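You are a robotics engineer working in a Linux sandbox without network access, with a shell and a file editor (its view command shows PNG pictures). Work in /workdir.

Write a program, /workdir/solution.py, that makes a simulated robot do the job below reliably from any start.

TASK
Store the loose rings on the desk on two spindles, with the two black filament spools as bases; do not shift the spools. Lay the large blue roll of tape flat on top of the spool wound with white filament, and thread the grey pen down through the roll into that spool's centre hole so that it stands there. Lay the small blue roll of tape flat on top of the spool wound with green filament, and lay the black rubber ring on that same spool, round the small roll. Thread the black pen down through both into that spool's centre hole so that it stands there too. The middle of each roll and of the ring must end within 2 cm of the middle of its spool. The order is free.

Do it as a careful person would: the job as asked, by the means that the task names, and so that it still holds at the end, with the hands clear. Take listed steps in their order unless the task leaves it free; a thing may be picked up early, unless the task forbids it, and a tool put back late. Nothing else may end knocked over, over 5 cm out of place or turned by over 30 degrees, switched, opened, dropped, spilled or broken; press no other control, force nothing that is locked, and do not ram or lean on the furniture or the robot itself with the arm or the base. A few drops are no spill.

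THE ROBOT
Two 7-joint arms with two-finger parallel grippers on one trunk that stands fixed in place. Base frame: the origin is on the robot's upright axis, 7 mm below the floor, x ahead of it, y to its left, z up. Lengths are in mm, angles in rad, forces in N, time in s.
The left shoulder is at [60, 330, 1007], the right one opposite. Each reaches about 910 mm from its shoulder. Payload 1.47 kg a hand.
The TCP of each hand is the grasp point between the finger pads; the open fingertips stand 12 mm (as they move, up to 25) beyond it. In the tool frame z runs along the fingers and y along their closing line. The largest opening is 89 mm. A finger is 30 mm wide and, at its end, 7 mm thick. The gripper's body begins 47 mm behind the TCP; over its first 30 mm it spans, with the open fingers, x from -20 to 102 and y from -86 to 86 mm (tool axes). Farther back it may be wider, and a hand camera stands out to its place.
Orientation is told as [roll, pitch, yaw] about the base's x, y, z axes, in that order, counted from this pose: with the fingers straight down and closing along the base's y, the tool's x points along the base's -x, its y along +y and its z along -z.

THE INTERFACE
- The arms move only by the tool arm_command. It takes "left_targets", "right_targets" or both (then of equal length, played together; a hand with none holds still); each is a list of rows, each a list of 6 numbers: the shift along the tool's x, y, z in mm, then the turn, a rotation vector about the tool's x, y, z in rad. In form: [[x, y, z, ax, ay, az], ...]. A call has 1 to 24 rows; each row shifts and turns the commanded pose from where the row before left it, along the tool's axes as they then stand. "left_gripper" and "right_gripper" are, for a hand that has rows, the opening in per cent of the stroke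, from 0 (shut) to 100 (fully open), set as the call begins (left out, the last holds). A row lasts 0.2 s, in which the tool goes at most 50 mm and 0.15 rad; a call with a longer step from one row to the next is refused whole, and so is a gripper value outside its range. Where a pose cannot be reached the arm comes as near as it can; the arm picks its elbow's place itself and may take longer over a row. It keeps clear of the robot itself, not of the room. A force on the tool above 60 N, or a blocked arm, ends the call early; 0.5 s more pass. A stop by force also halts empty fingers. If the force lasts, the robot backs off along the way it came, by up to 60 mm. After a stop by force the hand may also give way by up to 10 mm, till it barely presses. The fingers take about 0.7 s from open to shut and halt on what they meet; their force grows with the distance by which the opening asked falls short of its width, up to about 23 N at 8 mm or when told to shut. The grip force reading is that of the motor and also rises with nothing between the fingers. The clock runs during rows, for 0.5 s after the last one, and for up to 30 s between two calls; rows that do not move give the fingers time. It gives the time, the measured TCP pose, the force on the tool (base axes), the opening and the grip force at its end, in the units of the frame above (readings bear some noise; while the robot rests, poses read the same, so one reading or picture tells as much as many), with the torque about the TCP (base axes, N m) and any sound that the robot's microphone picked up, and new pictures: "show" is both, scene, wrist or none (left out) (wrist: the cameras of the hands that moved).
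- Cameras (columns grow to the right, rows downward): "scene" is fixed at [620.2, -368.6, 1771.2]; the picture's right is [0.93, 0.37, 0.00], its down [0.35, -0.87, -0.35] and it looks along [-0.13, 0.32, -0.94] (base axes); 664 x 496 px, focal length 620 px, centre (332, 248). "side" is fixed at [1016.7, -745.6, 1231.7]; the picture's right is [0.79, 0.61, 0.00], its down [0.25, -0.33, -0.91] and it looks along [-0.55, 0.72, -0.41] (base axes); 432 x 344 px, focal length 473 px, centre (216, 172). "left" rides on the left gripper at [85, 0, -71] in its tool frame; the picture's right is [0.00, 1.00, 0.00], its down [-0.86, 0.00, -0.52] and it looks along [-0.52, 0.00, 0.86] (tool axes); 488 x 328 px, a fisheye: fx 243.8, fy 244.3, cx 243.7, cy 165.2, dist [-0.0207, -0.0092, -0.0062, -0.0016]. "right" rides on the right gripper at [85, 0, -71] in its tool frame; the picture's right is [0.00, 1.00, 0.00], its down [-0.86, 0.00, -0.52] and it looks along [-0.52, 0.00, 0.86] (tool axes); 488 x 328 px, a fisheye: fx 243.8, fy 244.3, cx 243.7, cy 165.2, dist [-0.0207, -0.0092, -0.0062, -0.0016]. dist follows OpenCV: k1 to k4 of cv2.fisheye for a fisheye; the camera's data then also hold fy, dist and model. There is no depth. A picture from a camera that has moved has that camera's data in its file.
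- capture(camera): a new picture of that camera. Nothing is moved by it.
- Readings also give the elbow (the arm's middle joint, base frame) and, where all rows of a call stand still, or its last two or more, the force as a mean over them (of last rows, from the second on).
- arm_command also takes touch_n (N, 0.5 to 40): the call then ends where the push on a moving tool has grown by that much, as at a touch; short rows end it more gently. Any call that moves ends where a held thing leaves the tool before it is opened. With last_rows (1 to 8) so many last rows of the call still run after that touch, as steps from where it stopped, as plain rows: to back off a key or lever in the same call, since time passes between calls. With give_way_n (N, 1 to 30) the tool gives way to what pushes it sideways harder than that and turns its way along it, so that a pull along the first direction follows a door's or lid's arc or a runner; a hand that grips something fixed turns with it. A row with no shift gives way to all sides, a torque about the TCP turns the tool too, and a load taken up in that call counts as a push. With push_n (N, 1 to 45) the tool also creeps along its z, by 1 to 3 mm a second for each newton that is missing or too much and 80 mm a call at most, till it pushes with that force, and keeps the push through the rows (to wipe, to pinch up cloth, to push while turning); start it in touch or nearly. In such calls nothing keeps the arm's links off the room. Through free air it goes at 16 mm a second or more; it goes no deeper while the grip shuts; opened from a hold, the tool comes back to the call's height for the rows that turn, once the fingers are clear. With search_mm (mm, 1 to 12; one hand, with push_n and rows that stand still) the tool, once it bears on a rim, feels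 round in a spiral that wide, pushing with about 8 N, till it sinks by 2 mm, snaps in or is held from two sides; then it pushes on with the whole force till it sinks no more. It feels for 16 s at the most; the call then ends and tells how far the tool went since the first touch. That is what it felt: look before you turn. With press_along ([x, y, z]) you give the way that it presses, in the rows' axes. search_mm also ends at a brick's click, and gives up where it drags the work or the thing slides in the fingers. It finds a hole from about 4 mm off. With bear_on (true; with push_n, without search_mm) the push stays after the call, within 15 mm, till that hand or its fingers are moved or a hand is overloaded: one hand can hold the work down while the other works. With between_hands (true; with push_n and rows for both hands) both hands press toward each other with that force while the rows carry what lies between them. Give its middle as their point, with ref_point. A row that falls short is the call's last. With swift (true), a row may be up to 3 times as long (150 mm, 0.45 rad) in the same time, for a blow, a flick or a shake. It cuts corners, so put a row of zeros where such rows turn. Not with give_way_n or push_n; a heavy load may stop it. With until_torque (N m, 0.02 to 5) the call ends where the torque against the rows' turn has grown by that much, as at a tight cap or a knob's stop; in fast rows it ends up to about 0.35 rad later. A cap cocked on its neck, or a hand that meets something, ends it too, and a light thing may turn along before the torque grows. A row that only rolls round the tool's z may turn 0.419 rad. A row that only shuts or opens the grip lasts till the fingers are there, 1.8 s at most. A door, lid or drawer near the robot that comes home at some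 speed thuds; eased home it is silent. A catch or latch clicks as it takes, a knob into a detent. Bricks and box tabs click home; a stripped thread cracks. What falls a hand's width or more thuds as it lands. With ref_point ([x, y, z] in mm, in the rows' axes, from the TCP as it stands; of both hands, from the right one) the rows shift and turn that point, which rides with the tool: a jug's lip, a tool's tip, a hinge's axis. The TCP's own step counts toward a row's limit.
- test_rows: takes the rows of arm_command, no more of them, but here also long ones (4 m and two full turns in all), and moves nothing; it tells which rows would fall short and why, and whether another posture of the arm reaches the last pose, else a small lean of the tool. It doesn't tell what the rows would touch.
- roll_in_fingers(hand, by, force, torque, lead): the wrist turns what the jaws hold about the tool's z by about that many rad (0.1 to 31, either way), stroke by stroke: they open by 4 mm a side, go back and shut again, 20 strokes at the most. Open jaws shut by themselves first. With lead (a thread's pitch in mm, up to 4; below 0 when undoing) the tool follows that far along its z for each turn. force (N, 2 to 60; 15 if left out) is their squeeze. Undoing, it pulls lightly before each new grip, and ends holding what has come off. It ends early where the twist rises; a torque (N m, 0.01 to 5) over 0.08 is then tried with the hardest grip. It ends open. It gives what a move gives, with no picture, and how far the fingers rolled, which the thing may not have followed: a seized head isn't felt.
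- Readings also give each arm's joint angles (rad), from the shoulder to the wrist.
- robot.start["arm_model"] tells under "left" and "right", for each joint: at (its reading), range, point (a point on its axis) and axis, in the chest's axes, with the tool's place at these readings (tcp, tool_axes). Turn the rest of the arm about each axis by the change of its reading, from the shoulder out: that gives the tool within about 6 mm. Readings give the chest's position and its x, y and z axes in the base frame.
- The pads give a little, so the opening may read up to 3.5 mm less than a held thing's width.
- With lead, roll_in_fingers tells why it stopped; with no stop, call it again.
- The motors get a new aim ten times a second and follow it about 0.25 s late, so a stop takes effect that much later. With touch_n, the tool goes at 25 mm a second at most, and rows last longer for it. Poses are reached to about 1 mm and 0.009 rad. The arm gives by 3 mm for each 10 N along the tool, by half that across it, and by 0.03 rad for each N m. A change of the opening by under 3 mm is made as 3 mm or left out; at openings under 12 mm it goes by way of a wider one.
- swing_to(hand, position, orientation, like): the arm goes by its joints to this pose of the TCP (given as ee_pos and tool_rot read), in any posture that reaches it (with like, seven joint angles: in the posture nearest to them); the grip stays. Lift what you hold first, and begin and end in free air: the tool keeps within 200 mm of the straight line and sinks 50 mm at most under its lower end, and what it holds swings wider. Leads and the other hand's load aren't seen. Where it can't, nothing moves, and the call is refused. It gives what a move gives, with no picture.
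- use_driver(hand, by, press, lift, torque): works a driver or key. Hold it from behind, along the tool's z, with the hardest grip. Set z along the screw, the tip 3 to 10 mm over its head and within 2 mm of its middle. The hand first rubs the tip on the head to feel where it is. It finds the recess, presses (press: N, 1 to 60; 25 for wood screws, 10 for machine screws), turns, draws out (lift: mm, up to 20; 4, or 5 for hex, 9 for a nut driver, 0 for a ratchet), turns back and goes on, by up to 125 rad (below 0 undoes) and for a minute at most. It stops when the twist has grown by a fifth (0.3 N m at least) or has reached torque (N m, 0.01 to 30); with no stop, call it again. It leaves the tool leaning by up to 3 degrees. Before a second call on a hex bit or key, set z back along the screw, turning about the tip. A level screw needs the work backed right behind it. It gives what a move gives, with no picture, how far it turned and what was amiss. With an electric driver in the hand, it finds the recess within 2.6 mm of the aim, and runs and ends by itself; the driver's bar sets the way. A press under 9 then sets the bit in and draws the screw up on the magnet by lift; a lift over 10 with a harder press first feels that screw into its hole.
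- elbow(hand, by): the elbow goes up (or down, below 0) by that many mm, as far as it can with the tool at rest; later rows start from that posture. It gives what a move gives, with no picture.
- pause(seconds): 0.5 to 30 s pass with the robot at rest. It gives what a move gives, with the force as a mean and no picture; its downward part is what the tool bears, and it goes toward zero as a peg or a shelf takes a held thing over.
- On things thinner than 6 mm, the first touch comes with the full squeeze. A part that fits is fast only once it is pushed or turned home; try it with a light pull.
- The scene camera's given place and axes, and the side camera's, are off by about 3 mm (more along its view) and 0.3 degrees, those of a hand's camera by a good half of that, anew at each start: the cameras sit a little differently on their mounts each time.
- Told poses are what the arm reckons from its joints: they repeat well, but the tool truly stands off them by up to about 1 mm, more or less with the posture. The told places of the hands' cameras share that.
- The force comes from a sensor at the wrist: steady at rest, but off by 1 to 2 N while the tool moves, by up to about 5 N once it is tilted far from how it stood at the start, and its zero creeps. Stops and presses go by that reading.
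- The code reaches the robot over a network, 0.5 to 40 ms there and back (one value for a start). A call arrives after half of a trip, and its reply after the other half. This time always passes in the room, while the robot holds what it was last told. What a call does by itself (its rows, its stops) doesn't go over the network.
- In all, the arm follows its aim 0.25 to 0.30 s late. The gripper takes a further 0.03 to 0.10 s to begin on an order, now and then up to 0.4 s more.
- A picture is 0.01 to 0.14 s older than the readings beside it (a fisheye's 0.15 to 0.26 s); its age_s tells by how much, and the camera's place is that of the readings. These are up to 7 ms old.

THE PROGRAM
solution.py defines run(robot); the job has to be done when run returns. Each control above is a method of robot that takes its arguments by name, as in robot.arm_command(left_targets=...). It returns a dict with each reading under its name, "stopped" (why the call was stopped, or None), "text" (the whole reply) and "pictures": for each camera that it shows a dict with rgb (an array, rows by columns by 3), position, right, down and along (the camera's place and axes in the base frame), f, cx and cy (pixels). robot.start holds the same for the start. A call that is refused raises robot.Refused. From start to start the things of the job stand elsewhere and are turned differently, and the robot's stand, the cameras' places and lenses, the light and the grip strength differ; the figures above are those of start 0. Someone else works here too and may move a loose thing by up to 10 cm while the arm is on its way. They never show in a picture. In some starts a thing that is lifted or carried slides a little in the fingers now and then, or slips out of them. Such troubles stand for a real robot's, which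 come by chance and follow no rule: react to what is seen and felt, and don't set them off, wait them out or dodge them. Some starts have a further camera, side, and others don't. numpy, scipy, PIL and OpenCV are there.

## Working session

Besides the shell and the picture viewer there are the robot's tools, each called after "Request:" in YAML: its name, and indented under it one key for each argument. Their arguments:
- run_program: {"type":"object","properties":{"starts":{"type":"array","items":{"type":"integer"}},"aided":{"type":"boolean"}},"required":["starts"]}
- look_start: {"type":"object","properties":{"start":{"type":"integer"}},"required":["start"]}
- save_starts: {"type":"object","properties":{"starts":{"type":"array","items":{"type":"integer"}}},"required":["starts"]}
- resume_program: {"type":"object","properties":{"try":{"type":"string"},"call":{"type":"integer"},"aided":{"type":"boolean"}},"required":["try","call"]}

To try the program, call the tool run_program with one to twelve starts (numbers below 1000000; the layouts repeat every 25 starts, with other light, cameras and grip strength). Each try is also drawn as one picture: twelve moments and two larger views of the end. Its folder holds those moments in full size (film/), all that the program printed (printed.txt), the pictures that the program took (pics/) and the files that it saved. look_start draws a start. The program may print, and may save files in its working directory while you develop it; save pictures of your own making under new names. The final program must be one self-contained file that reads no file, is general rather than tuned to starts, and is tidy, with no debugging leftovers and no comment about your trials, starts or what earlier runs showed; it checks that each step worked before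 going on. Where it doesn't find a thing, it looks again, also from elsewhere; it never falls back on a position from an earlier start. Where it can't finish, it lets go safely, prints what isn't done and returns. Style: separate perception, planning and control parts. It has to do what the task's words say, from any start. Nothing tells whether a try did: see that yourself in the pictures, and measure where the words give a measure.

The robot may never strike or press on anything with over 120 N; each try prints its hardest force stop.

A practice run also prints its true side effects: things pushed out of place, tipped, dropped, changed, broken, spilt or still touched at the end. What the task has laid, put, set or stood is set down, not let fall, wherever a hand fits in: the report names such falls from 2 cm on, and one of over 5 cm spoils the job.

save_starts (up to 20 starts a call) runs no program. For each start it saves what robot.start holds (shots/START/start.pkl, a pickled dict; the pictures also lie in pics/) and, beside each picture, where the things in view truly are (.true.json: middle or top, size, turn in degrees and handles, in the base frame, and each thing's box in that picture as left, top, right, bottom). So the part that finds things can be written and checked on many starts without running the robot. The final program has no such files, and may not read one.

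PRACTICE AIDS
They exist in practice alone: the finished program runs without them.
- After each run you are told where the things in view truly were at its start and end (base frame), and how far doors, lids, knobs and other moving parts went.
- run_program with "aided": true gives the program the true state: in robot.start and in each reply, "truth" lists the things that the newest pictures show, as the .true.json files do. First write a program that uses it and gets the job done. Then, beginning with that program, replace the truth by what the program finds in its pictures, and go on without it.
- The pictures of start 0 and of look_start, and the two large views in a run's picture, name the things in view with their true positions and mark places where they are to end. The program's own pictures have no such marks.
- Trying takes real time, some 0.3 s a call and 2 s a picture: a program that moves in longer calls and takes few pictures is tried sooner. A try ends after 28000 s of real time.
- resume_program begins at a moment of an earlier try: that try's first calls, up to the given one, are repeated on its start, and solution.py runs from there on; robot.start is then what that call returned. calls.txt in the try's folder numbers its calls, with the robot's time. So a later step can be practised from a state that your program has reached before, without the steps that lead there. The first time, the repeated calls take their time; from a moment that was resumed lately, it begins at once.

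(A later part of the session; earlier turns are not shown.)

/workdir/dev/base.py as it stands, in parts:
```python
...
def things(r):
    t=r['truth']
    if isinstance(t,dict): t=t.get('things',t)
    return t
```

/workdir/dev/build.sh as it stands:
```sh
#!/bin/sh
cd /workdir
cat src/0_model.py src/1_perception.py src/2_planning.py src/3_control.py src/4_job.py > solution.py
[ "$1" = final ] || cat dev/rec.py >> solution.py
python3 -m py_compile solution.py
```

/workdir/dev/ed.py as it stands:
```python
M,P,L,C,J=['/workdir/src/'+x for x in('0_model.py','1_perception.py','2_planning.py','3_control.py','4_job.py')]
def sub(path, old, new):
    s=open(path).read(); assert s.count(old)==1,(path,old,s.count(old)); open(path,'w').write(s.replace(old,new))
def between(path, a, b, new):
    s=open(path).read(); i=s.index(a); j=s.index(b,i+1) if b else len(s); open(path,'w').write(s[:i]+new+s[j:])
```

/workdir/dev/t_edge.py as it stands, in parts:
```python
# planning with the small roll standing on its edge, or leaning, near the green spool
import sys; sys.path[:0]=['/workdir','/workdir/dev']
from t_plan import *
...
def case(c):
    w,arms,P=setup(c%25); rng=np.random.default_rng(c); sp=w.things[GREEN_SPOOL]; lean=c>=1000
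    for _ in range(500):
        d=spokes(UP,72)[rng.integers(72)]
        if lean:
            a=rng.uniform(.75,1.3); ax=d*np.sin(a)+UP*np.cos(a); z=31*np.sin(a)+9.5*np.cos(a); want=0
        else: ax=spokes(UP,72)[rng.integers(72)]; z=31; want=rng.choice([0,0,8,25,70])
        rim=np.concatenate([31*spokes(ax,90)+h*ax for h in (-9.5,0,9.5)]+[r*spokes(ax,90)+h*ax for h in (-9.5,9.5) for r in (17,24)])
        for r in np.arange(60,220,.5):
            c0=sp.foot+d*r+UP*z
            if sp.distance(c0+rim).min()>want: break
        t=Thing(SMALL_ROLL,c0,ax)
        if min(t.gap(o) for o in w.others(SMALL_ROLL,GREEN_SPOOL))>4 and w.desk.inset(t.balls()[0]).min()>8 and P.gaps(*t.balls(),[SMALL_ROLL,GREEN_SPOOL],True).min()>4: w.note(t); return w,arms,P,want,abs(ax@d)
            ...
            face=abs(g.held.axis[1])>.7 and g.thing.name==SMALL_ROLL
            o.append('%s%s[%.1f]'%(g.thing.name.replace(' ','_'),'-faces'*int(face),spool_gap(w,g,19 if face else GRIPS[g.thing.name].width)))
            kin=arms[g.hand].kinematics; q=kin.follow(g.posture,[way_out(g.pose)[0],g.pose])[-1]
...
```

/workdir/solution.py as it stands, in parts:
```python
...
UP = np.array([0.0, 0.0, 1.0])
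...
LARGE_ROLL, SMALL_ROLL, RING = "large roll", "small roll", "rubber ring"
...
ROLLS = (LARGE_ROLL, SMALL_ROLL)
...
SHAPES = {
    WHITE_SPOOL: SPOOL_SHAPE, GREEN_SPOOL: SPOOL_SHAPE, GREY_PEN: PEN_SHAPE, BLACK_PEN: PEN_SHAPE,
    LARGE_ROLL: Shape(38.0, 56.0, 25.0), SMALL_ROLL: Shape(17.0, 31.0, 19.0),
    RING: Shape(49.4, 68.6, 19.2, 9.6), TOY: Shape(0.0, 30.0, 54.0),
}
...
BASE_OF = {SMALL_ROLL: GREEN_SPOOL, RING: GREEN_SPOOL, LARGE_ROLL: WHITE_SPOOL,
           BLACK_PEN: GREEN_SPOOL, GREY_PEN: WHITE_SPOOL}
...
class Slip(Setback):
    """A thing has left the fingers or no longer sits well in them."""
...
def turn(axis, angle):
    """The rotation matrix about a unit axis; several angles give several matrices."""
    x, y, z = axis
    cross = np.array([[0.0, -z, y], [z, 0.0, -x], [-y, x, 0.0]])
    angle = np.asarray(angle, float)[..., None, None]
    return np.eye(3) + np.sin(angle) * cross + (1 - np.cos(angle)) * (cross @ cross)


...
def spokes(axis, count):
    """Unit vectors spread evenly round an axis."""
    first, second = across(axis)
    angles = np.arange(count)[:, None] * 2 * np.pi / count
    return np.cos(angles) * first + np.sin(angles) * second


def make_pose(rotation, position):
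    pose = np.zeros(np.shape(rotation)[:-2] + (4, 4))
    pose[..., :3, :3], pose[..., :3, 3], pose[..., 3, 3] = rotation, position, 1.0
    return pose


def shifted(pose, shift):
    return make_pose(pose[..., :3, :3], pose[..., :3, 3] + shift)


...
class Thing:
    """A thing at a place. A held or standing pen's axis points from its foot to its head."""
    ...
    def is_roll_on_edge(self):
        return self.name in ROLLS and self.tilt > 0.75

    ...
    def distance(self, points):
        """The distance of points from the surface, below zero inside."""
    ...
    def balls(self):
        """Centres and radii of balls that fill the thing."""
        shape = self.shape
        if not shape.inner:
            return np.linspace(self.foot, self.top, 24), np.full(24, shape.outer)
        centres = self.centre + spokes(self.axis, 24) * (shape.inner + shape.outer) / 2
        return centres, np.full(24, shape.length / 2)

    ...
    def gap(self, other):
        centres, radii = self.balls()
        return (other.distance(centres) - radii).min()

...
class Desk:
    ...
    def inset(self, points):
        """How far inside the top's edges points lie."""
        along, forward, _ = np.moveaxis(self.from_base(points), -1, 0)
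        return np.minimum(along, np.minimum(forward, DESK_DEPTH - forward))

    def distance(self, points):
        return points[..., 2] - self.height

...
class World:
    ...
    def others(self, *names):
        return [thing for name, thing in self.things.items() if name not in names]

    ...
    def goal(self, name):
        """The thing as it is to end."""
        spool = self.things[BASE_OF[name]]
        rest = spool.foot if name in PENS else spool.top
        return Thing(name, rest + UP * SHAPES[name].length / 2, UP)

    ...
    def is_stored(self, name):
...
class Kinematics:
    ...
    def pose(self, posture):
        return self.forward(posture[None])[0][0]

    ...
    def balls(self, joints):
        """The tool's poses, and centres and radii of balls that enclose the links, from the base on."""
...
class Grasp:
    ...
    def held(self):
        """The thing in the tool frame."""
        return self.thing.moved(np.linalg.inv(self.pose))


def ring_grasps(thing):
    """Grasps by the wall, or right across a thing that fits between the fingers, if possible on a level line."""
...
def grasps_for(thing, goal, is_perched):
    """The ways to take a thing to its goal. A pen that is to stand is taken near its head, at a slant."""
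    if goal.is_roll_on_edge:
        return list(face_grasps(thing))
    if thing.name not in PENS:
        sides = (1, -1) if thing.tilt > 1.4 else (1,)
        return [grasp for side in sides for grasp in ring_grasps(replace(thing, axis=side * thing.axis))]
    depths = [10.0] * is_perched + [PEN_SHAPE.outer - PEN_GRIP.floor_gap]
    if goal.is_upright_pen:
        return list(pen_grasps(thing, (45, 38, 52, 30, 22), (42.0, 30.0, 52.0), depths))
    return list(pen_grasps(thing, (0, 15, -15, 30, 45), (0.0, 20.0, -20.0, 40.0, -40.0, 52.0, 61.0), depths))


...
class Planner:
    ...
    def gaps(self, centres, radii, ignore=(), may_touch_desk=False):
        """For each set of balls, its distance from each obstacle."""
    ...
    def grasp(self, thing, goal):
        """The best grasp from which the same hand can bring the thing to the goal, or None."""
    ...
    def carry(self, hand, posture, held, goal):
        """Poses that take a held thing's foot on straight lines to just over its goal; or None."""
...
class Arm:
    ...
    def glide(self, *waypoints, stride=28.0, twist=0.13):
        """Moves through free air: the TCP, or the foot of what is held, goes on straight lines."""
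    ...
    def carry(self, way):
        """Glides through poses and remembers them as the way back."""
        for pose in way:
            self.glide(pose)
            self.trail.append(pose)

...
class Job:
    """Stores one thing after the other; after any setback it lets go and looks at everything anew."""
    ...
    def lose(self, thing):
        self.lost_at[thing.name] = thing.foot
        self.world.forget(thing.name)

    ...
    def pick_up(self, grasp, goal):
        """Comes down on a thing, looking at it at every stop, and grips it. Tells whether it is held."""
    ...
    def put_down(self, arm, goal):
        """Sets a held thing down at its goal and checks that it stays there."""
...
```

```bash
cd /workdir && python - <<'E'
import sys; sys.path.insert(0,'/workdir/dev')
from ed import *
sub(M,"return self.name in ROLLS and self.tilt > 0.75","return self.name in ROLLS and self.tilt > 1.35")
sub(L,"sides = (1, -1) if thing.tilt > 1.4 else (1,)","sides = (1, -1) if thing.is_roll_on_edge else (1,)")
E
dev/build.sh final
sed -e 's/SMALL_ROLL/LARGE_ROLL/g; s/GREEN_SPOOL/WHITE_SPOOL/g; s/31\*/56*/g; s/z=31/z=56/; s/9\.5/12.5/g; s/(17,24)/(38,47)/; s/19 if face/25 if face/' dev/t_edge.py > /tmp/t_edge_large.py
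(OMP_NUM_THREADS=1 timeout 550 python dev/t_edge.py "[*range(1000,1016)]" > /tmp/e0.txt 2>&1 & OMP_NUM_THREADS=1 timeout 550 python /tmp/t_edge_large.py "[*range(0,22),*range(1000,1006)]" > /tmp/e1.txt 2>&1; wait); cat /tmp/e0.txt /tmp/e1.txt | sed 's/small_roll/r/g; s/large_roll/R/g; s/ radial//' | paste - - -
cat > dev/edge.py <<'E'

# ---- development: stands a roll on its edge by its spool, to practise the recovery ----
def _stand(self,name,rng):
    W=self.world; sp=W.things[BASE_OF[name]]; sh=SHAPES[name]
    for _ in range(60):
        d=spokes(UP,72)[rng.integers(72)]; ax=turn(UP,rng.choice([np.pi/2,np.pi/2,0.,rng.uniform(0,3)]))@d
        rim=np.concatenate([r*spokes(ax,90)+h*ax*sh.length/2 for h in (-1,0,1) for r in (sh.inner,sh.outer)])
        c=next(c for c in (sp.foot+d*r+UP*sh.outer for r in np.arange(60,220,.5)) if sp.distance(c+rim).min()>4)
        near=Thing(name,c,ax)
        if min(near.gap(o) for o in W.others(name,sp.name))>15 and W.desk.inset(c)>70 and self.planner.gaps(*near.balls(),[name,sp.name],True).min()>15 and self.planner.grasp(near,near): break
    global grasps_for
    real=grasps_for; flat=W.things[name]; hook=lambda t,g,p: list(ring_grasps(t)) if t.tilt<.5 else real(t,g,p)
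    real_sd=set_down_poses
    def sd(held,goal):
        if abs(held.axis[1])>.7 or goal.tilt<1: return real_sd(held,goal)
        out=[]
        for s in (1,-1):
            for u in (1,-1):
                A=np.c_[held.axis,[0,1.,0],np.cross(held.axis,[0,1.,0])]; y=u*np.cross(UP,goal.axis); B=np.c_[s*goal.axis,y,np.cross(s*goal.axis,y)]
                Rm=Rotation.from_matrix(B@A.T).as_matrix()
                if Rm[2,2]<-.5: out.append(make_pose(Rm,goal.centre-Rm@held.centre))
        return np.array(out or [make_pose(np.eye(3),UP*5000.)])
    globals().update(grasps_for=lambda t,g,p:[x for x in hook(t,g,p) if t.tilt>.5 or x.pose[2,0]>.7],set_down_poses=sd)
    try:
        for a in spokes(UP,12):
            free=Thing(name,flat.foot+UP*sh.outer,a); g=self.planner.grasp(W.things[name],free)
            if g and self.pick_up(g,free): break
        else: print('not stood'); return
        arm=self.arms[g.hand]; arm.glide(shifted(arm.aim,UP*40)); self.carry(arm,free); self.put_down(arm,free)
    finally: globals().update(grasps_for=real,set_down_poses=real_sd)
    for _ in range(3):
        g=self.planner.grasp(W.things[name],near)
        if g and self.pick_up(g,near): break
    else: raise Slip('STOOD FREE')
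    arm=self.arms[g.hand]; self.carry(arm,near); self.put_down(arm,near); self.lose(near); raise Slip(f'STOOD {name} at {near.centre.round()} {near.axis.round(2)}')
_store=Job.store
def _faulty(self,name):
    if not hasattr(self,'rng'): self.rng=np.random.default_rng(int(self.robot.start['pictures']['scene']['rgb'][:3].sum()))
    if self.tries[name]==1 and name==SMALL_ROLL: _stand(self,name,self.rng)
    _store(self,name)
Job.store=_faulty
Job.undone=lambda self:[n for n in (SMALL_ROLL,) if not self.world.is_stored(n)]
E
dev/build.sh final; cat dev/edge.py dev/rec.py >> solution.py; python -m py_compile solution.py
```

```text
1000 gap 0 0.9 0s r[13.8]	1001 gap 0 0.7 1s r[6.7]	1002 gap 0 0.8 0s r[22.0]
1003 gap 0 0.8 1s r[19.5]	1004 gap 0 0.7 1s r[10.8]	1005 gap 0 1.0 1s r[14.3]
1006 gap 0 0.9 0s NONE	1007 gap 0 0.9 1s r[10.9]	1008 gap 0 0.9 1s r[15.3]
1009 gap 0 0.8 1s r[1.4]	1010 gap 0 0.9 0s r[9.8]	1011 gap 0 0.9 0s r[12.1]
1012 gap 0 0.9 1s r[12.1]	1013 gap 0 0.7 1s r[18.8]	1014 gap 0 0.9 1s r[18.4]
1015 gap 0 0.9 0s NONE	0 gap 0 1.0 3s R[11.9]	1 gap 0 0.9 1s R[41.8]
2 gap 0 0.6 2s R[21.9]	3 gap 8 0.1 2s R[54.3]	4 gap 70 0.3 1s R[85.4]
5 gap 0 0.7 1s R[37.3]	6 gap 8 0.9 3s R[18.1]	7 gap 0 0.8 1s R[40.3]
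8 gap 0 0.8 1s R[24.2]	9 gap 25 0.8 2s R[60.7]	10 gap 0 0.4 1s R[38.3]
11 gap 25 1.0 2s R[45.2]	12 gap 0 0.8 1s R[29.6]	13 gap 25 1.0 2s R[9.2]
14 gap 25 0.1 1s R[33.0]	15 gap 25 0.0 1s R[66.7]	16 gap 70 1.0 1s R[9.0]
17 gap 25 1.0 1s R[47.2]	18 gap 0 1.0 1s R[35.2]	19 gap 0 1.0 2s R[22.2]
20 gap 0 0.9 2s R[16.3]	21 gap 0 1.0 2s R[10.7]	1000 gap 0 0.9 1s R[20.3]
1001 gap 0 0.7 1s R[15.6]	1002 gap 0 0.8 1s R[19.9]	1003 gap 0 0.8 1s R[18.8]
1004 gap 0 0.7 1s R[19.2]	1005 gap 0 1.0 1s R[29.5]	
```

Request:
run_program:
  starts: [306,3,10,19]
  aided: true

```text
start 306: the program ran to its end; ended at 270 s after 176 calls; force stops 0; side effects: none; picture: runs/056_start306/film.png
truly, at the start (base frame, mm): masking tape middle [664.0, 289.0, 746.0], turned -168.0 degrees; filament spool middle [616.0, 72.0, 753.0], turned 54.0 degrees; pen middle [327.0, 4.0, 738.0], turned -70.0 degrees; insulating tape middle [498.0, 147.0, 743.0], turned 21.0 degrees; filament spool middle [668.0, -126.0, 753.0], turned -102.0 degrees; ball stand middle [816.0, 61.0, 743.0], turned -39.0 degrees; pen middle [471.0, -22.0, 738.0], turned 32.0 degrees; keyboard esc key middle [742.0, -238.0, 748.0], slid to -0.0 (shut 0.0, open 3.0)
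truly, at the end (base frame, mm): masking tape middle [664.0, 289.0, 746.0], turned -168.0 degrees; filament spool middle [616.0, 72.0, 753.0], turned 54.0 degrees; pen middle [327.0, 4.0, 738.0], turned -70.0 degrees; insulating tape middle [669.0, -129.0, 783.0], turned 118.0 degrees; filament spool middle [668.0, -126.0, 753.0], turned -102.0 degrees; ball stand middle [816.0, 61.0, 743.0], turned -39.0 degrees; pen middle [471.0, -22.0, 738.0], turned 32.0 degrees; flannel shirt middle [305.0, 685.0, 1433.0], turned -40.0 degrees
truly, parts that move: keyboard esc key slides from 0 (shut) to 3 (open) mm: -0 at the start, -0 to -0 on the way, -0 at the end; keyboard letter a key slides from 0 (shut) to 3 (open) mm: -0 at the start, -0 to -0 on the way, -0 at the end; keyboard letter q key slides from 0 (shut) to 3 (open) mm: -0 at the start, -0 to -0 on the way, -0 at the end; keyboard one key slides from 0 (shut) to 3 (open) mm: -0 at the start, -0 to -0 on the way, -0 at the end; keyboard letter z key slides from 0 (shut) to 3 (open) mm: -0 at the start, -0 to -0 on the way, -0 at the end; keyboard letter s key slides from 0 (shut) to 3 (open) mm: -0 at the start, -0 to -0 on the way, -0 at the end; keyboard letter w key slides from 0 (shut) to 3 (open) mm: -0 at the start, -0 to -0 on the way, -0 at the end; keyboard two key slides from 0 (shut) to 3 (open) mm: -0 at the start, -0 to -0 on the way, -0 at the end
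Setback: STOOD small roll at [620. -71. 763.] [-0.64  0.77  0.  ].

start 3: the program ran to its end; ended at 221 s after 122 calls; force stops 0; side effects: insulating tape tipped; picture: runs/056_start3/film.png
truly, at the start (base frame, mm): masking tape middle [614.0, 327.0, 750.0], turned 141.0 degrees; filament spool middle [586.0, 24.0, 757.0], turned -41.0 degrees; pen middle [375.0, -11.0, 742.0], turned -122.0 degrees; insulating tape middle [499.0, 177.0, 747.0], turned 15.0 degrees; filament spool middle [588.0, -201.0, 757.0], turned 45.0 degrees; ball stand middle [806.0, 18.0, 747.0], turned -41.0 degrees; pen middle [368.0, 56.0, 742.0], turned 42.0 degrees
truly, at the end (base frame, mm): masking tape middle [614.0, 327.0, 750.0], turned 141.0 degrees; filament spool middle [586.0, 24.0, 757.0], turned -41.0 degrees; pen middle [375.0, -11.0, 742.0], turned -122.0 degrees; insulating tape middle [651.0, -245.0, 767.0], turned 74.0 degrees; filament spool middle [588.0, -201.0, 757.0], turned 45.0 degrees; ball stand middle [806.0, 18.0, 747.0], turned -41.0 degrees; pen middle [368.0, 56.0, 742.0], turned 42.0 degrees; flannel shirt middle [312.0, 656.0, 1437.0], turned -41.0 degrees
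truly, parts that move: keyboard one key slides from 0 (shut) to 3 (open) mm: -0 at the start, -0 to -0 on the way, -0 at the end; keyboard letter q key slides from 0 (shut) to 3 (open) mm: -0 at the start, -0 to -0 on the way, -0 at the end; keyboard letter a key slides from 0 (shut) to 3 (open) mm: -0 at the start, -0 to -0 on the way, -0 at the end; keyboard esc key slides from 0 (shut) to 3 (open) mm: -0 at the start, -0 to -0 on the way, -0 at the end; keyboard two key slides from 0 (shut) to 3 (open) mm: -0 at the start, -0 to -0 on the way, -0 at the end; keyboard letter z key slides from 0 (shut) to 3 (open) mm: -0 at the start, -0 to -0 on the way, -0 at the end; keyboard letter w key slides from 0 (shut) to 3 (open) mm: -0 at the start, -0 to -0 on the way, -0 at the end; keyboard letter s key slides from 0 (shut) to 3 (open) mm: -0 at the start, -0 to -0 on the way, -0 at the end
Setback: STOOD small roll at [ 651. -245.  767.] [ 0.96 -0.28  0.  ].
Not done: the small roll was not found.

start 10: the program ran to its end; ended at 327 s after 204 calls; force stops 0; side effects: none; picture: runs/056_start10/film.png
truly, at the start (base frame, mm): masking tape middle [694.0, 261.0, 759.0], turned 127.0 degrees; filament spool middle [635.0, 73.0, 767.0], turned -121.0 degrees; pen middle [443.0, 37.0, 751.0], turned -146.0 degrees; insulating tape middle [529.0, 182.0, 756.0], turned -166.0 degrees; filament spool middle [718.0, -102.0, 767.0], turned -119.0 degrees; ball stand middle [827.0, 30.0, 757.0], turned -39.0 degrees; pen middle [547.0, -104.0, 751.0], turned 30.0 degrees
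truly, at the end (base frame, mm): masking tape middle [694.0, 261.0, 759.0], turned 127.0 degrees; filament spool middle [635.0, 73.0, 767.0], turned -121.0 degrees; pen middle [443.0, 37.0, 751.0], turned -146.0 degrees; insulating tape middle [718.0, -102.0, 796.0], turned 130.0 degrees; filament spool middle [718.0, -102.0, 767.0], turned -119.0 degrees; ball stand middle [827.0, 30.0, 757.0], turned -39.0 degrees; pen middle [547.0, -104.0, 751.0], turned 30.0 degrees; flannel shirt middle [313.0, 652.0, 1446.0], turned -39.0 degrees
truly, parts that move: keyboard one key slides from 0 (shut) to 3 (open) mm: -0 at the start, -0 to -0 on the way, -0 at the end; keyboard letter q key slides from 0 (shut) to 3 (open) mm: -0 at the start, -0 to -0 on the way, -0 at the end; keyboard letter a key slides from 0 (shut) to 3 (open) mm: -0 at the start, -0 to -0 on the way, -0 at the end; keyboard esc key slides from 0 (shut) to 3 (open) mm: -0 at the start, -0 to -0 on the way, -0 at the end; keyboard two key slides from 0 (shut) to 3 (open) mm: -0 at the start, -0 to -0 on the way, -0 at the end; keyboard letter z key slides from 0 (shut) to 3 (open) mm: -0 at the start, -0 to -0 on the way, -0 at the end; keyboard letter w key slides from 0 (shut) to 3 (open) mm: -0 at the start, -0 to -0 on the way, -0 at the end; keyboard letter s key slides from 0 (shut) to 3 (open) mm: -0 at the start, -0 to -0 on the way, -0 at the end
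Setback: STOOD small roll at [672. -46. 776.] [-0.64  0.77  0.  ].
Setback: the small roll did not go down to its place.

start 19: the program ran to its end; ended at 147 s after 97 calls; force stops 0; side effects: none; picture: runs/056_start19/film.png
truly, at the start (base frame, mm): masking tape middle [470.0, 639.0, 761.0], turned -40.0 degrees; filament spool middle [536.0, 399.0, 768.0], turned -5.0 degrees; pen middle [305.0, 280.0, 753.0], turned 77.0 degrees; insulating tape middle [425.0, 475.0, 758.0], turned 103.0 degrees; filament spool middle [689.0, 310.0, 768.0], turned 31.0 degrees; ball stand middle [718.0, 522.0, 758.0], turned -5.0 degrees; pen middle [504.0, 194.0, 753.0], turned -176.0 degrees; rubber stress toy middle [590.0, 595.0, 774.0], turned -5.0 degrees
truly, at the end (base frame, mm): masking tape middle [470.0, 639.0, 761.0], turned -40.0 degrees; filament spool middle [536.0, 399.0, 768.0], turned -5.0 degrees; pen middle [305.0, 280.0, 753.0], turned 77.0 degrees; insulating tape middle [690.0, 309.0, 798.0], turned 55.0 degrees; filament spool middle [689.0, 310.0, 768.0], turned 31.0 degrees; ball stand middle [718.0, 522.0, 758.0], turned -5.0 degrees; pen middle [504.0, 194.0, 753.0], turned -176.0 degrees; flannel shirt middle [-54.0, 754.0, 1448.0], turned -6.0 degrees
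truly, parts that move: keyboard one key slides from 0 (shut) to 3 (open) mm: -0 at the start, -0 to -0 on the way, -0 at the end; keyboard letter q key slides from 0 (shut) to 3 (open) mm: -0 at the start, -0 to -0 on the way, -0 at the end; keyboard letter a key slides from 0 (shut) to 3 (open) mm: -0 at the start, -0 to -0 on the way, -0 at the end; keyboard esc key slides from 0 (shut) to 3 (open) mm: -0 at the start, -0 to -0 on the way, -0 at the end; keyboard two key slides from 0 (shut) to 3 (open) mm: -0 at the start, -0 to -0 on the way, -0 at the end; keyboard letter z key slides from 0 (shut) to 3 (open) mm: -0 at the start, -0 to -0 on the way, -0 at the end; keyboard letter w key slides from 0 (shut) to 3 (open) mm: -0 at the start, -0 to -0 on the way, -0 at the end; keyboard letter s key slides from 0 (shut) to 3 (open) mm: -0 at the start, -0 to -0 on the way, -0 at the end
Setback: the small roll is not seen where it was set down.
```

```bash
cd /workdir && for s in 3 10 19 306; do echo "== $s"; grep -E "small roll|descend|look_for" runs/056_start$s/trace.txt | grep -vE "confirm_neigh|finds_hang| confirm | locate small roll\] -> True| seat " | sed -E 's/ [01]\.[0-9]s$//; s/small roll/r/g; s/\.[0-9]([],])/\1/g; s/, /,/g; s/ +/ /g' | awk '$1>=48' | cut -c1-140 | head -42; done
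```

```text
== 3
48 _accept [<r[501,175,766]ax[-1,-0,0] v0.58 e0.86 c1.00> 0.45] -> True
50 pick_up [G(right cost0.8 lean0 o42 [500,177,809]) r[651,-245,766]ax[0.96,-0.28,0]] -> True
65 _accept [<r[651,-243,766]ax[0.96,-0.28,0] v0.82 e0.83 c0.99> 0.45] -> True
65 put_down [r[651,-245,766]ax[0.96,-0.28,0]] -> None
65 store [r] -> SETBACK STOOD r at [ 651. -245. 767.] [ 0.96 -0.28 0. ] 4.4s
73 _accept [<r[654,-248,745] v0.99 e0.52 c0.74>] -> False
73 locate [r] -> False
83 pinpoint [[] r] -> False 7.9s
93 pinpoint [[] r] -> False 2.9s
102 pinpoint [[] r] -> False 3.1s
111 pinpoint [[] r] -> False 3.0s
121 pinpoint [[] r] -> False 8.6s
121 look_for [r] -> False 29.0s
== 10
49 pick_up [G(right cost1.4 lean15 o42 [528,189,822]) r[672,-45,776]ax[-0.64,0.77,0]] -> True
64 _accept [<r[680,-38,776]ax[-0.64,0.77,0] v0.98 e0.80 c0.93> 0.45] -> True
64 put_down [r[672,-45,776]ax[-0.64,0.77,0]] -> None
64 store [r] -> SETBACK STOOD r at [672. -46. 776.] [-0.64 0.77 0. ] 4.3s
72 locate [r] -> False
82 _accept [<r[683,-42,779]ax[-0.56,0.82,-0.16] v2.82 e0.80 c0.92>] -> True
82 pinpoint [[] r] -> True 4.3s
82 look_for [r] -> True 5.0s
82 relay [r[683,-42,779]ax[-0.56,0.82,-0.16] r[717,-102,795]] -> [G(right cost2.0 lean0 o42 [679,-37,821]) r[553,-6,776]ax[-0.71,-0.71,0]]
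82 next_move [r] -> [G(right cost2.0 lean0 o42 [679,-37,821]) r[553,-6,776]ax[-0.71,-0.71,0]] 2.0s
86 _accept [<r[685,-40,779]ax[-0.56,0.82,-0.16] v0.74 e0.64 c1.00>] -> True
86 locate [r] -> True
86 adjusted [G(right cost2.0 lean0 o42 [679,-37,821]) r[553,-6,776]ax[-0.71,-0.71,0]] -> G(right cost2.0 lean0 o42 [682,-35,821])
89 _accept [<r[686,-40,779]ax[-0.56,0.82,-0.16] v0.67 e0.62 c1.00> 0.45] -> True
91 descend [G(right cost2.0 lean0 o42 [682,-35,821])] -> True
93 _accept [<r[686,-39,779]ax[-0.56,0.82,-0.16] v0.58 e0.52 c1.00> 0.45] -> True
95 pick_up [G(right cost2.0 lean0 o42 [679,-37,821]) r[553,-6,776]ax[-0.71,-0.71,0]] -> True
106 put_down [r[553,-6,776]ax[-0.71,-0.71,0]] -> SETBACK the r did not go down to its place
106 store [r] -> SETBACK the r did not go down to its place 3.3s
121 locate [r] -> False
131 _accept [<r[680,-43,778]ax[-0.56,0.83,-0.08] v2.86 e0.88 c0.94>] -> True
131 pinpoint [[] r] -> True 5.4s
131 look_for [r] -> True 6.2s
131 relay [r[680,-43,778]ax[-0.56,0.83,-0.08] r[718,-102,795]] -> [G(left cost3.2 lean-15 o42 [675,-43,823]) r[553,-6,776]ax[-0.71,-0.71,0]]
131 next_move [r] -> [G(left cost3.2 lean-15 o42 [675,-43,823]) r[553,-6,776]ax[-0.71,-0.71,0]] 2.2s
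136 _accept [<r[678,-46,778]ax[-0.56,0.83,-0.08] v0.82 e0.84 c0.95>] -> True
136 locate [r] -> True
136 adjusted [G(left cost3.2 lean-15 o42 [675,-43,823]) r[553,-6,776]ax[-0.71,-0.71,0]] -> G(left cost3.2 lean-15 o42 [673,-45,823])
139 _accept [<r[678,-45,778]ax[-0.56,0.83,-0.08] v0.60 e0.77 c0.97> 0.45] -> True
141 descend [G(left cost3.2 lean-15 o42 [673,-45,823])] -> True
143 _accept [<r[682,-42,778]ax[-0.56,0.83,-0.08] v0.57 e0.68 c0.95> 0.45] -> True
145 pick_up [G(left cost3.2 lean-15 o42 [675,-43,823]) r[553,-6,776]ax[-0.71,-0.71,0]] -> True
159 _accept [<r[563,-17,776]ax[-0.71,-0.71,0] v1.44 e0.90 c0.82> 0.45] -> True
159 put_down [r[553,-6,776]ax[-0.71,-0.71,0]] -> None
159 store [r] -> None 4.1s
159 next_move [r] -> [G(left cost7.9 lean-42 o84 [549,-32,781]) r[718,-102,795]]
163 _accept [<r[563,-17,776]ax[-0.71,-0.71,0] v1.40 e1.00 c1.00>] -> True
163 locate [r] -> True
163 adjusted [G(left cost7.9 lean-42 o84 [549,-32,781]) r[718,-102,795]] -> G(left cost7.9 lean-42 o84 [549,-33,781])
166 _accept [<r[563,-18,776]ax[-0.71,-0.71,0] v1.29 e1.00 c1.00> 0.45] -> True
168 descend [G(left cost7.9 lean-42 o84 [549,-33,781])] -> True
170 _accept [<r[563,-18,776]ax[-0.71,-0.71,0] v1.14 e0.98 c0.91> 0.45] -> True
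== 19
53 _accept [<r[422,475,774]ax[1,0.02,-0.04] v3.76 e0.93 c0.89>] -> True
53 pinpoint [[] r] -> True 3.4s
53 look_for [r] -> True 3.9s
53 next_move [r] -> [G(left cost11.3 lean-32 o84 [443,476,782]) r[689,311,797]]
57 _accept [<r[423,475,774]ax[1,0.02,-0.04] v1.42 e1.00 c1.00>] -> True
57 locate [r] -> True
57 adjusted [G(left cost11.3 lean-32 o84 [443,476,782]) r[689,311,797]] -> G(left cost11.3 lean-32 o84 [444,475,782])
60 _accept [<r[425,475,774]ax[1,0.02,-0.04] v1.37 e1.00 c1.00> 0.45] -> True
62 descend [G(left cost11.3 lean-32 o84 [444,475,782])] -> True
64 _accept [<r[425,475,774]ax[1,0.02,-0.04] v1.08 e1.00 c1.00> 0.45] -> True
66 pick_up [G(left cost11.3 lean-32 o84 [443,476,782]) r[689,311,797]] -> True
82 _accept [<r[690,310,797] v1.40 e1.00 c1.00> 0.45] -> True
82 put_down [r[689,311,797]] -> None
82 store [r] -> None 2.9s
96 _accept [<r[689,308,797] v1.43 e1.00 c1.00> 0.45] -> True
== 306
48 _accept [<r[499,143,763]ax[-1,-0,0] v0.57 e0.88 c1.00> 0.45] -> True
50 pick_up [G(right cost0.5 lean0 o42 [500,144,805]) r[620,-71,763]ax[-0.64,0.77,0]] -> True
64 _accept [<r[629,-64,763]ax[-0.64,0.77,0] v0.83 e0.86 c0.99> 0.45] -> True
64 put_down [r[620,-71,763]ax[-0.64,0.77,0]] -> None
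64 store [r] -> SETBACK STOOD r at [620. -71. 763.] [-0.64 0.77 0. ] 4.9s
72 _accept [<r[621,-51,741] v1.32 e0.28 c0.43>] -> False
72 locate [r] -> False
81 pinpoint [[] r] -> False 3.9s
90 pinpoint [[] r] -> False 3.6s
99 _accept [<r[634,-68,759]ax[-0.59,0.71,0.39] v2.79 e0.99 c0.99>] -> True
99 pinpoint [[] r] -> True 3.7s
99 look_for [r] -> True 13.2s
99 next_move [r] -> [G(right cost5.3 lean47 o84 [621,-53,764]) r[667,-126,781]]
104 _accept [<r[634,-68,759]ax[-0.59,0.71,0.39] v1.40 e0.49 c0.69>] -> True
104 locate [r] -> True
104 adjusted [G(right cost5.3 lean47 o84 [621,-53,764]) r[667,-126,781]] -> G(right cost5.3 lean47 o84 [622,-53,764])
107 _accept [<r[635,-69,759]ax[-0.59,0.71,0.39] v1.38 e0.37 c0.97> 0.45] -> False
108 pick_up [G(right cost5.3 lean47 o84 [621,-53,764]) r[667,-126,781]] -> False
108 next_move [r] -> [G(right cost4.9 lean47 o84 [622,-53,764]) r[667,-126,781]]
112 _accept [<r[635,-68,759]ax[-0.59,0.71,0.39] v1.42 e0.48 c0.69>] -> True
112 locate [r] -> True
112 adjusted [G(right cost4.9 lean47 o84 [622,-53,764]) r[667,-126,781]] -> G(right cost4.9 lean47 o84 [622,-53,764])
115 _accept [<r[635,-69,759]ax[-0.59,0.71,0.39] v1.38 e0.36 c0.98> 0.45] -> False
116 pick_up [G(right cost4.9 lean47 o84 [622,-53,764]) r[667,-126,781]] -> False
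116 next_move [r] -> [G(right cost4.9 lean47 o84 [622,-53,764]) r[667,-126,781]]
120 _accept [<r[635,-68,759]ax[-0.59,0.71,0.39] v1.42 e0.47 c0.69>] -> True
120 locate [r] -> True
120 adjusted [G(right cost4.9 lean47 o84 [622,-53,764]) r[667,-126,781]] -> G(right cost4.9 lean47 o84 [622,-53,764])
123 _accept [<r[635,-69,759]ax[-0.59,0.71,0.39] v1.38 e0.38 c0.98> 0.45] -> False
124 pick_up [G(right cost4.9 lean47 o84 [622,-53,764]) r[667,-126,781]] -> False
124 next_move [r] -> [G(right cost4.9 lean47 o84 [622,-53,764]) r[667,-126,781]]
128 _accept [<r[634,-68,759]ax[-0.59,0.71,0.39] v1.42 e0.49 c0.69>] -> True
128 locate [r] -> True
128 adjusted [G(right cost4.9 lean47 o84 [622,-53,764]) r[667,-126,781]] -> G(right cost4.9 lean47 o84 [622,-53,764])
131 _accept [<r[635,-69,759]ax[-0.59,0.71,0.39] v1.38 e0.38 c0.98> 0.45] -> False
132 pick_up [G(right cost4.9 lean47 o84 [622,-53,764]) r[667,-126,781]] -> False
132 next_move [r] -> [G(right cost6.3 lean-32 o84 [622,-54,768]) r[667,-126,781]]
136 _accept [<r[632,-68,759]ax[-0.59,0.71,0.39] v1.36 e0.85 c1.00>] -> True
136 locate [r] -> True
136 adjusted [G(right cost6.3 lean-32 o84 [622,-54,768]) r[667,-126,781]] -> G(right cost6.3 lean-32 o84 [619,-53,768])
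139 _accept [<r[631,-65,759]ax[-0.59,0.71,0.39] v1.14 e0.94 c1.00> 0.45] -> True
141 descend [G(right cost6.3 lean-32 o84 [619,-53,768])] -> True
```

```bash
cd /workdir && awk '/^def outline/,/^def refit/' src/1_perception.py; awk '/def _round_guesses/,/def _pen_guesses/' src/1_perception.py; grep -n "FAINT, \|^FAINT\|^SURE" src/1_perception.py; ls runs/056_start3/pics | grep png | tr '\n' ' '
```

```text
def outline(thing, eye):
    """Points on a thing's edges as they appear from the eye, and the edges' directions there."""
    shape = thing.shape
    if thing.name in PENS:
        side = unit(np.cross(thing.axis, eye - thing.centre))
        towards = np.cross(side, thing.axis)
        points = [np.linspace(thing.foot, thing.top, 36) + sign * shape.outer * side for sign in (-1, 1)]
        for end in (thing.foot, thing.top):
            bulge = -np.sign((eye - end) @ (end - thing.centre)) * 0.55 * shape.outer * towards
            points.append(end + bulge + np.linspace(-2.0, 2.0, 6)[:, None] * side)
        return np.concatenate(points), np.repeat([thing.axis, side], [72, 12], axis=0)
    outward = spokes(thing.axis, 48)
    tangents = np.cross(thing.axis, outward)
    if shape.rounding:
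        core = thing.centre + outward * (shape.inner + shape.outer) / 2
        circles = [core + sign * shape.rounding * unit(np.cross(tangents, eye - core)) for sign in (-1, 1)]
    else:
        bore = shape.inner + CORE_THICKNESS * (thing.name in ROLLS)
        circles = [thing.top + shape.outer * outward, thing.foot + shape.outer * outward, thing.top + bore * outward]
    return np.concatenate(circles), np.tile(tangents, (len(circles), 1))


def face(thing, eye):
    """Points well within a thing's outline, on the surface that is turned to the eye."""
    shape = thing.shape
    if thing.name in PENS:
        side = unit(np.cross(thing.axis, eye - thing.centre))
        return np.linspace(thing.foot, thing.top, 38)[1:-1] + shape.outer * np.cross(side, thing.axis)
    circle = spokes(thing.axis, 36) * (shape.inner + shape.outer + CORE_THICKNESS * (thing.name in ROLLS)) / 2
    if shape.rounding:
        return thing.centre + circle + shape.rounding * unit(eye - thing.centre - circle)
    return thing.top + circle


@dataclass(frozen=True)
class Sighting:
    """A thing as a picture shows it: the shares of it that are in view, that have edges, that have its colour."""
    thing: Thing
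    motion: np.ndarray
    in_view: float
    edges: float
    colour: float

    @property
    def quality(self):
        return self.edges * ramp(self.colour, -0.2, 0.6) * min(1.0, self.in_view / 0.4)


def fit(sights, things, shift, twist=(0.0, 0.0, 0.0), frame=None, hiding=(), squash=0.0):
    """Moves the things as one until their outlines lie on the pictures' edges.

    Shift and twist say how far off they may be along and about the frame's axes, squash by what
    share they may be shortened along its y. The search draws motions at random, each round
    from the spread of the best ones of the round before.
    """
    frame = make_pose(np.eye(3), things[0].centre) if frame is None else frame
    leeway, random = np.r_[shift, twist, squash / 2], np.random.default_rng(0)

    def motion(steps, rigid=False):
        steps = steps * leeway
        local = make_pose(Rotation.from_rotvec(steps[..., 3:6]).as_matrix(), steps[..., :3])
        if not rigid:
            local[..., 1, :] *= 1.0 - squash - steps[..., 6:]
        return frame @ local @ np.linalg.inv(frame)

    mean, trials = np.zeros(7), random.standard_normal((900, 7)) * (leeway > 0)
    for stage in range(12):
        current = motion(mean, rigid=True)
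        moved, changes = [thing.moved(current) for thing in things], motion(trials) @ np.linalg.inv(current)
        support, colours = map(np.hstack, zip(*(sight.evidence(moved, hiding, changes, stage < 3) for sight in sights)))
        if support.shape[1] < 12 or not colours.size:
            return Sighting(moved[0], current, 0.0, 0.0, 0.0)
        best = trials[np.argsort(0.003 * (trials ** 2).sum(1) - support.mean(1) - 0.25 * colours.mean(1))[:20]]
        mean = best.mean(0)
        trials = np.r_[[mean], best, mean + 0.3 * random.standard_normal((200, 20)) @ (best - mean)]
    return Sighting(moved[0], current, support.shape[1] / 84, ramp(support[0], 0.15, 0.35).mean(), colours[0].mean())


def refit(sights, things, leeway, hiding, rise=1.5):
    def _round_guesses(self, name, count=4):
        """Places where a round thing may lie flat on the desk."""
        shape = SHAPES[name]
        widest = shape.length / 2 if name in (RING, TOY) else shape.length
        points, colour, known = self._plan_view(self._colour_map(name), widest)
        steps = np.arange(-40, 41) * MAP_CELL
        radius = np.hypot(*np.meshgrid(steps, steps))
        bore = 0.0 if name in SPOOLS else shape.inner
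        body = (radius >= bore) & (radius <= shape.outer)
        margin = ~body & (radius >= bore - 10.0) & (radius <= shape.outer + 10.0)
        template = body / body.sum() - 0.8 * margin / margin.sum()
        scores = cv2.filter2D(np.where(known, colour, 0.3).astype(np.float32), -1, template)
        return [Thing(name, points[cell] + UP * (shape.length / 2 - widest), UP)
                for cell in peaks(self.desk, scores, points, count)]

    def _pen_guesses(self, name, count=8):
10:FAINT, LIKELY, FAIR, SURE = 0.45, 0.6, 0.68, 0.88
000_left.png 000_right.png 000_scene.png 000_side.png 004_scene.png 008_left.png 011_left.png 017_right.png 021_right.png 026_right.png 033_right.png 046_right.png 051_right.png 054_right.png 059_right.png 065_right.png 081_right.png 083_scene.png 086_left.png 090_left.png 095_right.png 099_right.png 103_right.png 108_left.png 112_left.png 115_left.png 119_left.png 122_left.png 126_left.png 130_left.png 133_left.png 137_left.png 142_right.png 145_right.png 149_right.png 
```

```bash
cd /workdir && awk '/^def map_points/,/^def outline/' src/1_perception.py | head -24; awk '/    def _plan_view/,/def _round_guesses/' src/1_perception.py; awk '/def standing_pen_scores/,/^$/' src/1_perception.py;  awk '/^def peaks/,/^$/' src/1_perception.py; awk '/    def shows/,/^$/' src/1_perception.py; grep -n "^MAP_CELL" src/1_perception.py; cat dev/data.py
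```

```text
def map_points(desk, height):
    """The points of a level grid over the work area and its surroundings."""
    along, forward = np.meshgrid(np.arange(-90.0, WORK_AREA_LENGTH + 190.0, MAP_CELL),
                                 np.arange(-90.0, DESK_DEPTH + 90.0, MAP_CELL), indexing="ij")
    return desk.to_base(np.dstack([along, forward, np.full(along.shape, height)]))


def peaks(desk, scores, points, count):
    """The cells of a map, over the work area, that score highest, each higher than those round it."""
    in_area = (desk.inset(points) > -8.0) & (desk.from_base(points)[..., 0] < WORK_AREA_LENGTH + 60.0)
    in_area &= np.min(list(desk.fitting_distances(points)), 0) > 0.0
    scores = ndimage.gaussian_filter(scores, 0.7) * in_area
    cells = np.argwhere((scores > 0.25) & (scores == ndimage.maximum_filter(scores, 11)))
    return sorted(map(tuple, cells), key=lambda cell: -scores[cell])[:count]


def outline(thing, eye):
    def _plan_view(self, image, height):
        """The points of a level map, the image there, and where that is known."""
        points = map_points(self.desk, height)
        return points, sample(image, self.view.project(points)), self.view.shows(points)

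    def _round_guesses(self, name, count=4):
    def standing_pen_scores(self, feet):
        """For each point of a map, how much speaks for a pen that stands on its end there."""
        return np.mean([self._pen_marks(feet + UP * height, UP) for height in np.linspace(10.0, 130.0, 9)], 0)

def peaks(desk, scores, points, count):
    """The cells of a map, over the work area, that score highest, each higher than those round it."""
    in_area = (desk.inset(points) > -8.0) & (desk.from_base(points)[..., 0] < WORK_AREA_LENGTH + 60.0)
    in_area &= np.min(list(desk.fitting_distances(points)), 0) > 0.0
    scores = ndimage.gaussian_filter(scores, 0.7) * in_area
    cells = np.argwhere((scores > 0.25) & (scores == ndimage.maximum_filter(scores, 11)))
    return sorted(map(tuple, cells), key=lambda cell: -scores[cell])[:count]

    def shows(self, points, things=()):
        """Which points are in the picture and not hidden behind one of the things."""
        shown = sample(self.usable, self.project(points)) > 0.99
        if things:
            rays = points + np.geomspace(2.0, 170.0, 30)[:, None, None] * unit(self.eye - points)
            for thing in things:
                shown &= thing.distance(rays).min(0) > -0.6
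        return shown

9:MAP_CELL = 2.0
import pickle,glob,json,numpy as np,cv2,os
KIND={'rubber ring':'ball stand','small roll':'insulating tape','large roll':'masking tape','grey pen':'pen','black pen':'pen','white spool':'filament spool','green spool':'filament spool','red toy':'rubber stress toy'}
def name_truth(T,prev):
    out=dict(prev)
    for n,k in KIND.items():
        c=[t for t in T if t['name']==k]
        if k in('pen','filament spool'):
            if len(c)==2: out[n]=c[n in('black pen','green spool')]
            elif len(c)==1 and n in prev:
                twins=[m for m in KIND if KIND[m]==k and m in prev]
                if min(twins,key=lambda m:np.linalg.norm(np.subtract(prev[m]['centre'],c[0]['centre'])))==n: out[n]=c[0]
        elif c: out[n]=c[0]
    return out
def load(dirs):
    R=[]
    for d in dirs:
        L=pickle.load(open(d+'/log.pkl','rb')); tr={}; s=int(d.split('start')[-1])
        for i,(n,tag,k,r) in enumerate(L):
            tr=name_truth(r.get('truth',[]),tr)
            if 't' in r: rd={a:b for a,b in r.items() if a not in('pictures','truth','text')}
            if n=='capture': R.append(dict(s=s,i=i,tag=tag,cam=k['camera'],pic=r['pictures'][k['camera']],truth=tr,rd=rd,dir=d))
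    return R
def gamma(im,g=.6): return (255*(np.clip(im,0,255)/255.)**g).astype(np.uint8)
def montage(ims,n,f='/tmp/a.png'):
    ims=list(ims)
    while len(ims)%n: ims.append(ims[0]*0)
    m=np.vstack([np.hstack(ims[i:i+n]) for i in range(0,len(ims),n)]); cv2.imwrite(f,m[:,:,::-1] if m.ndim==3 else m)
if __name__=='__main__':
    R=load(sorted(glob.glob('/workdir/runs/00[56]_*'))); pickle.dump(R,open('/workdir/dev/set1.pkl','wb')); print(len(R))
```

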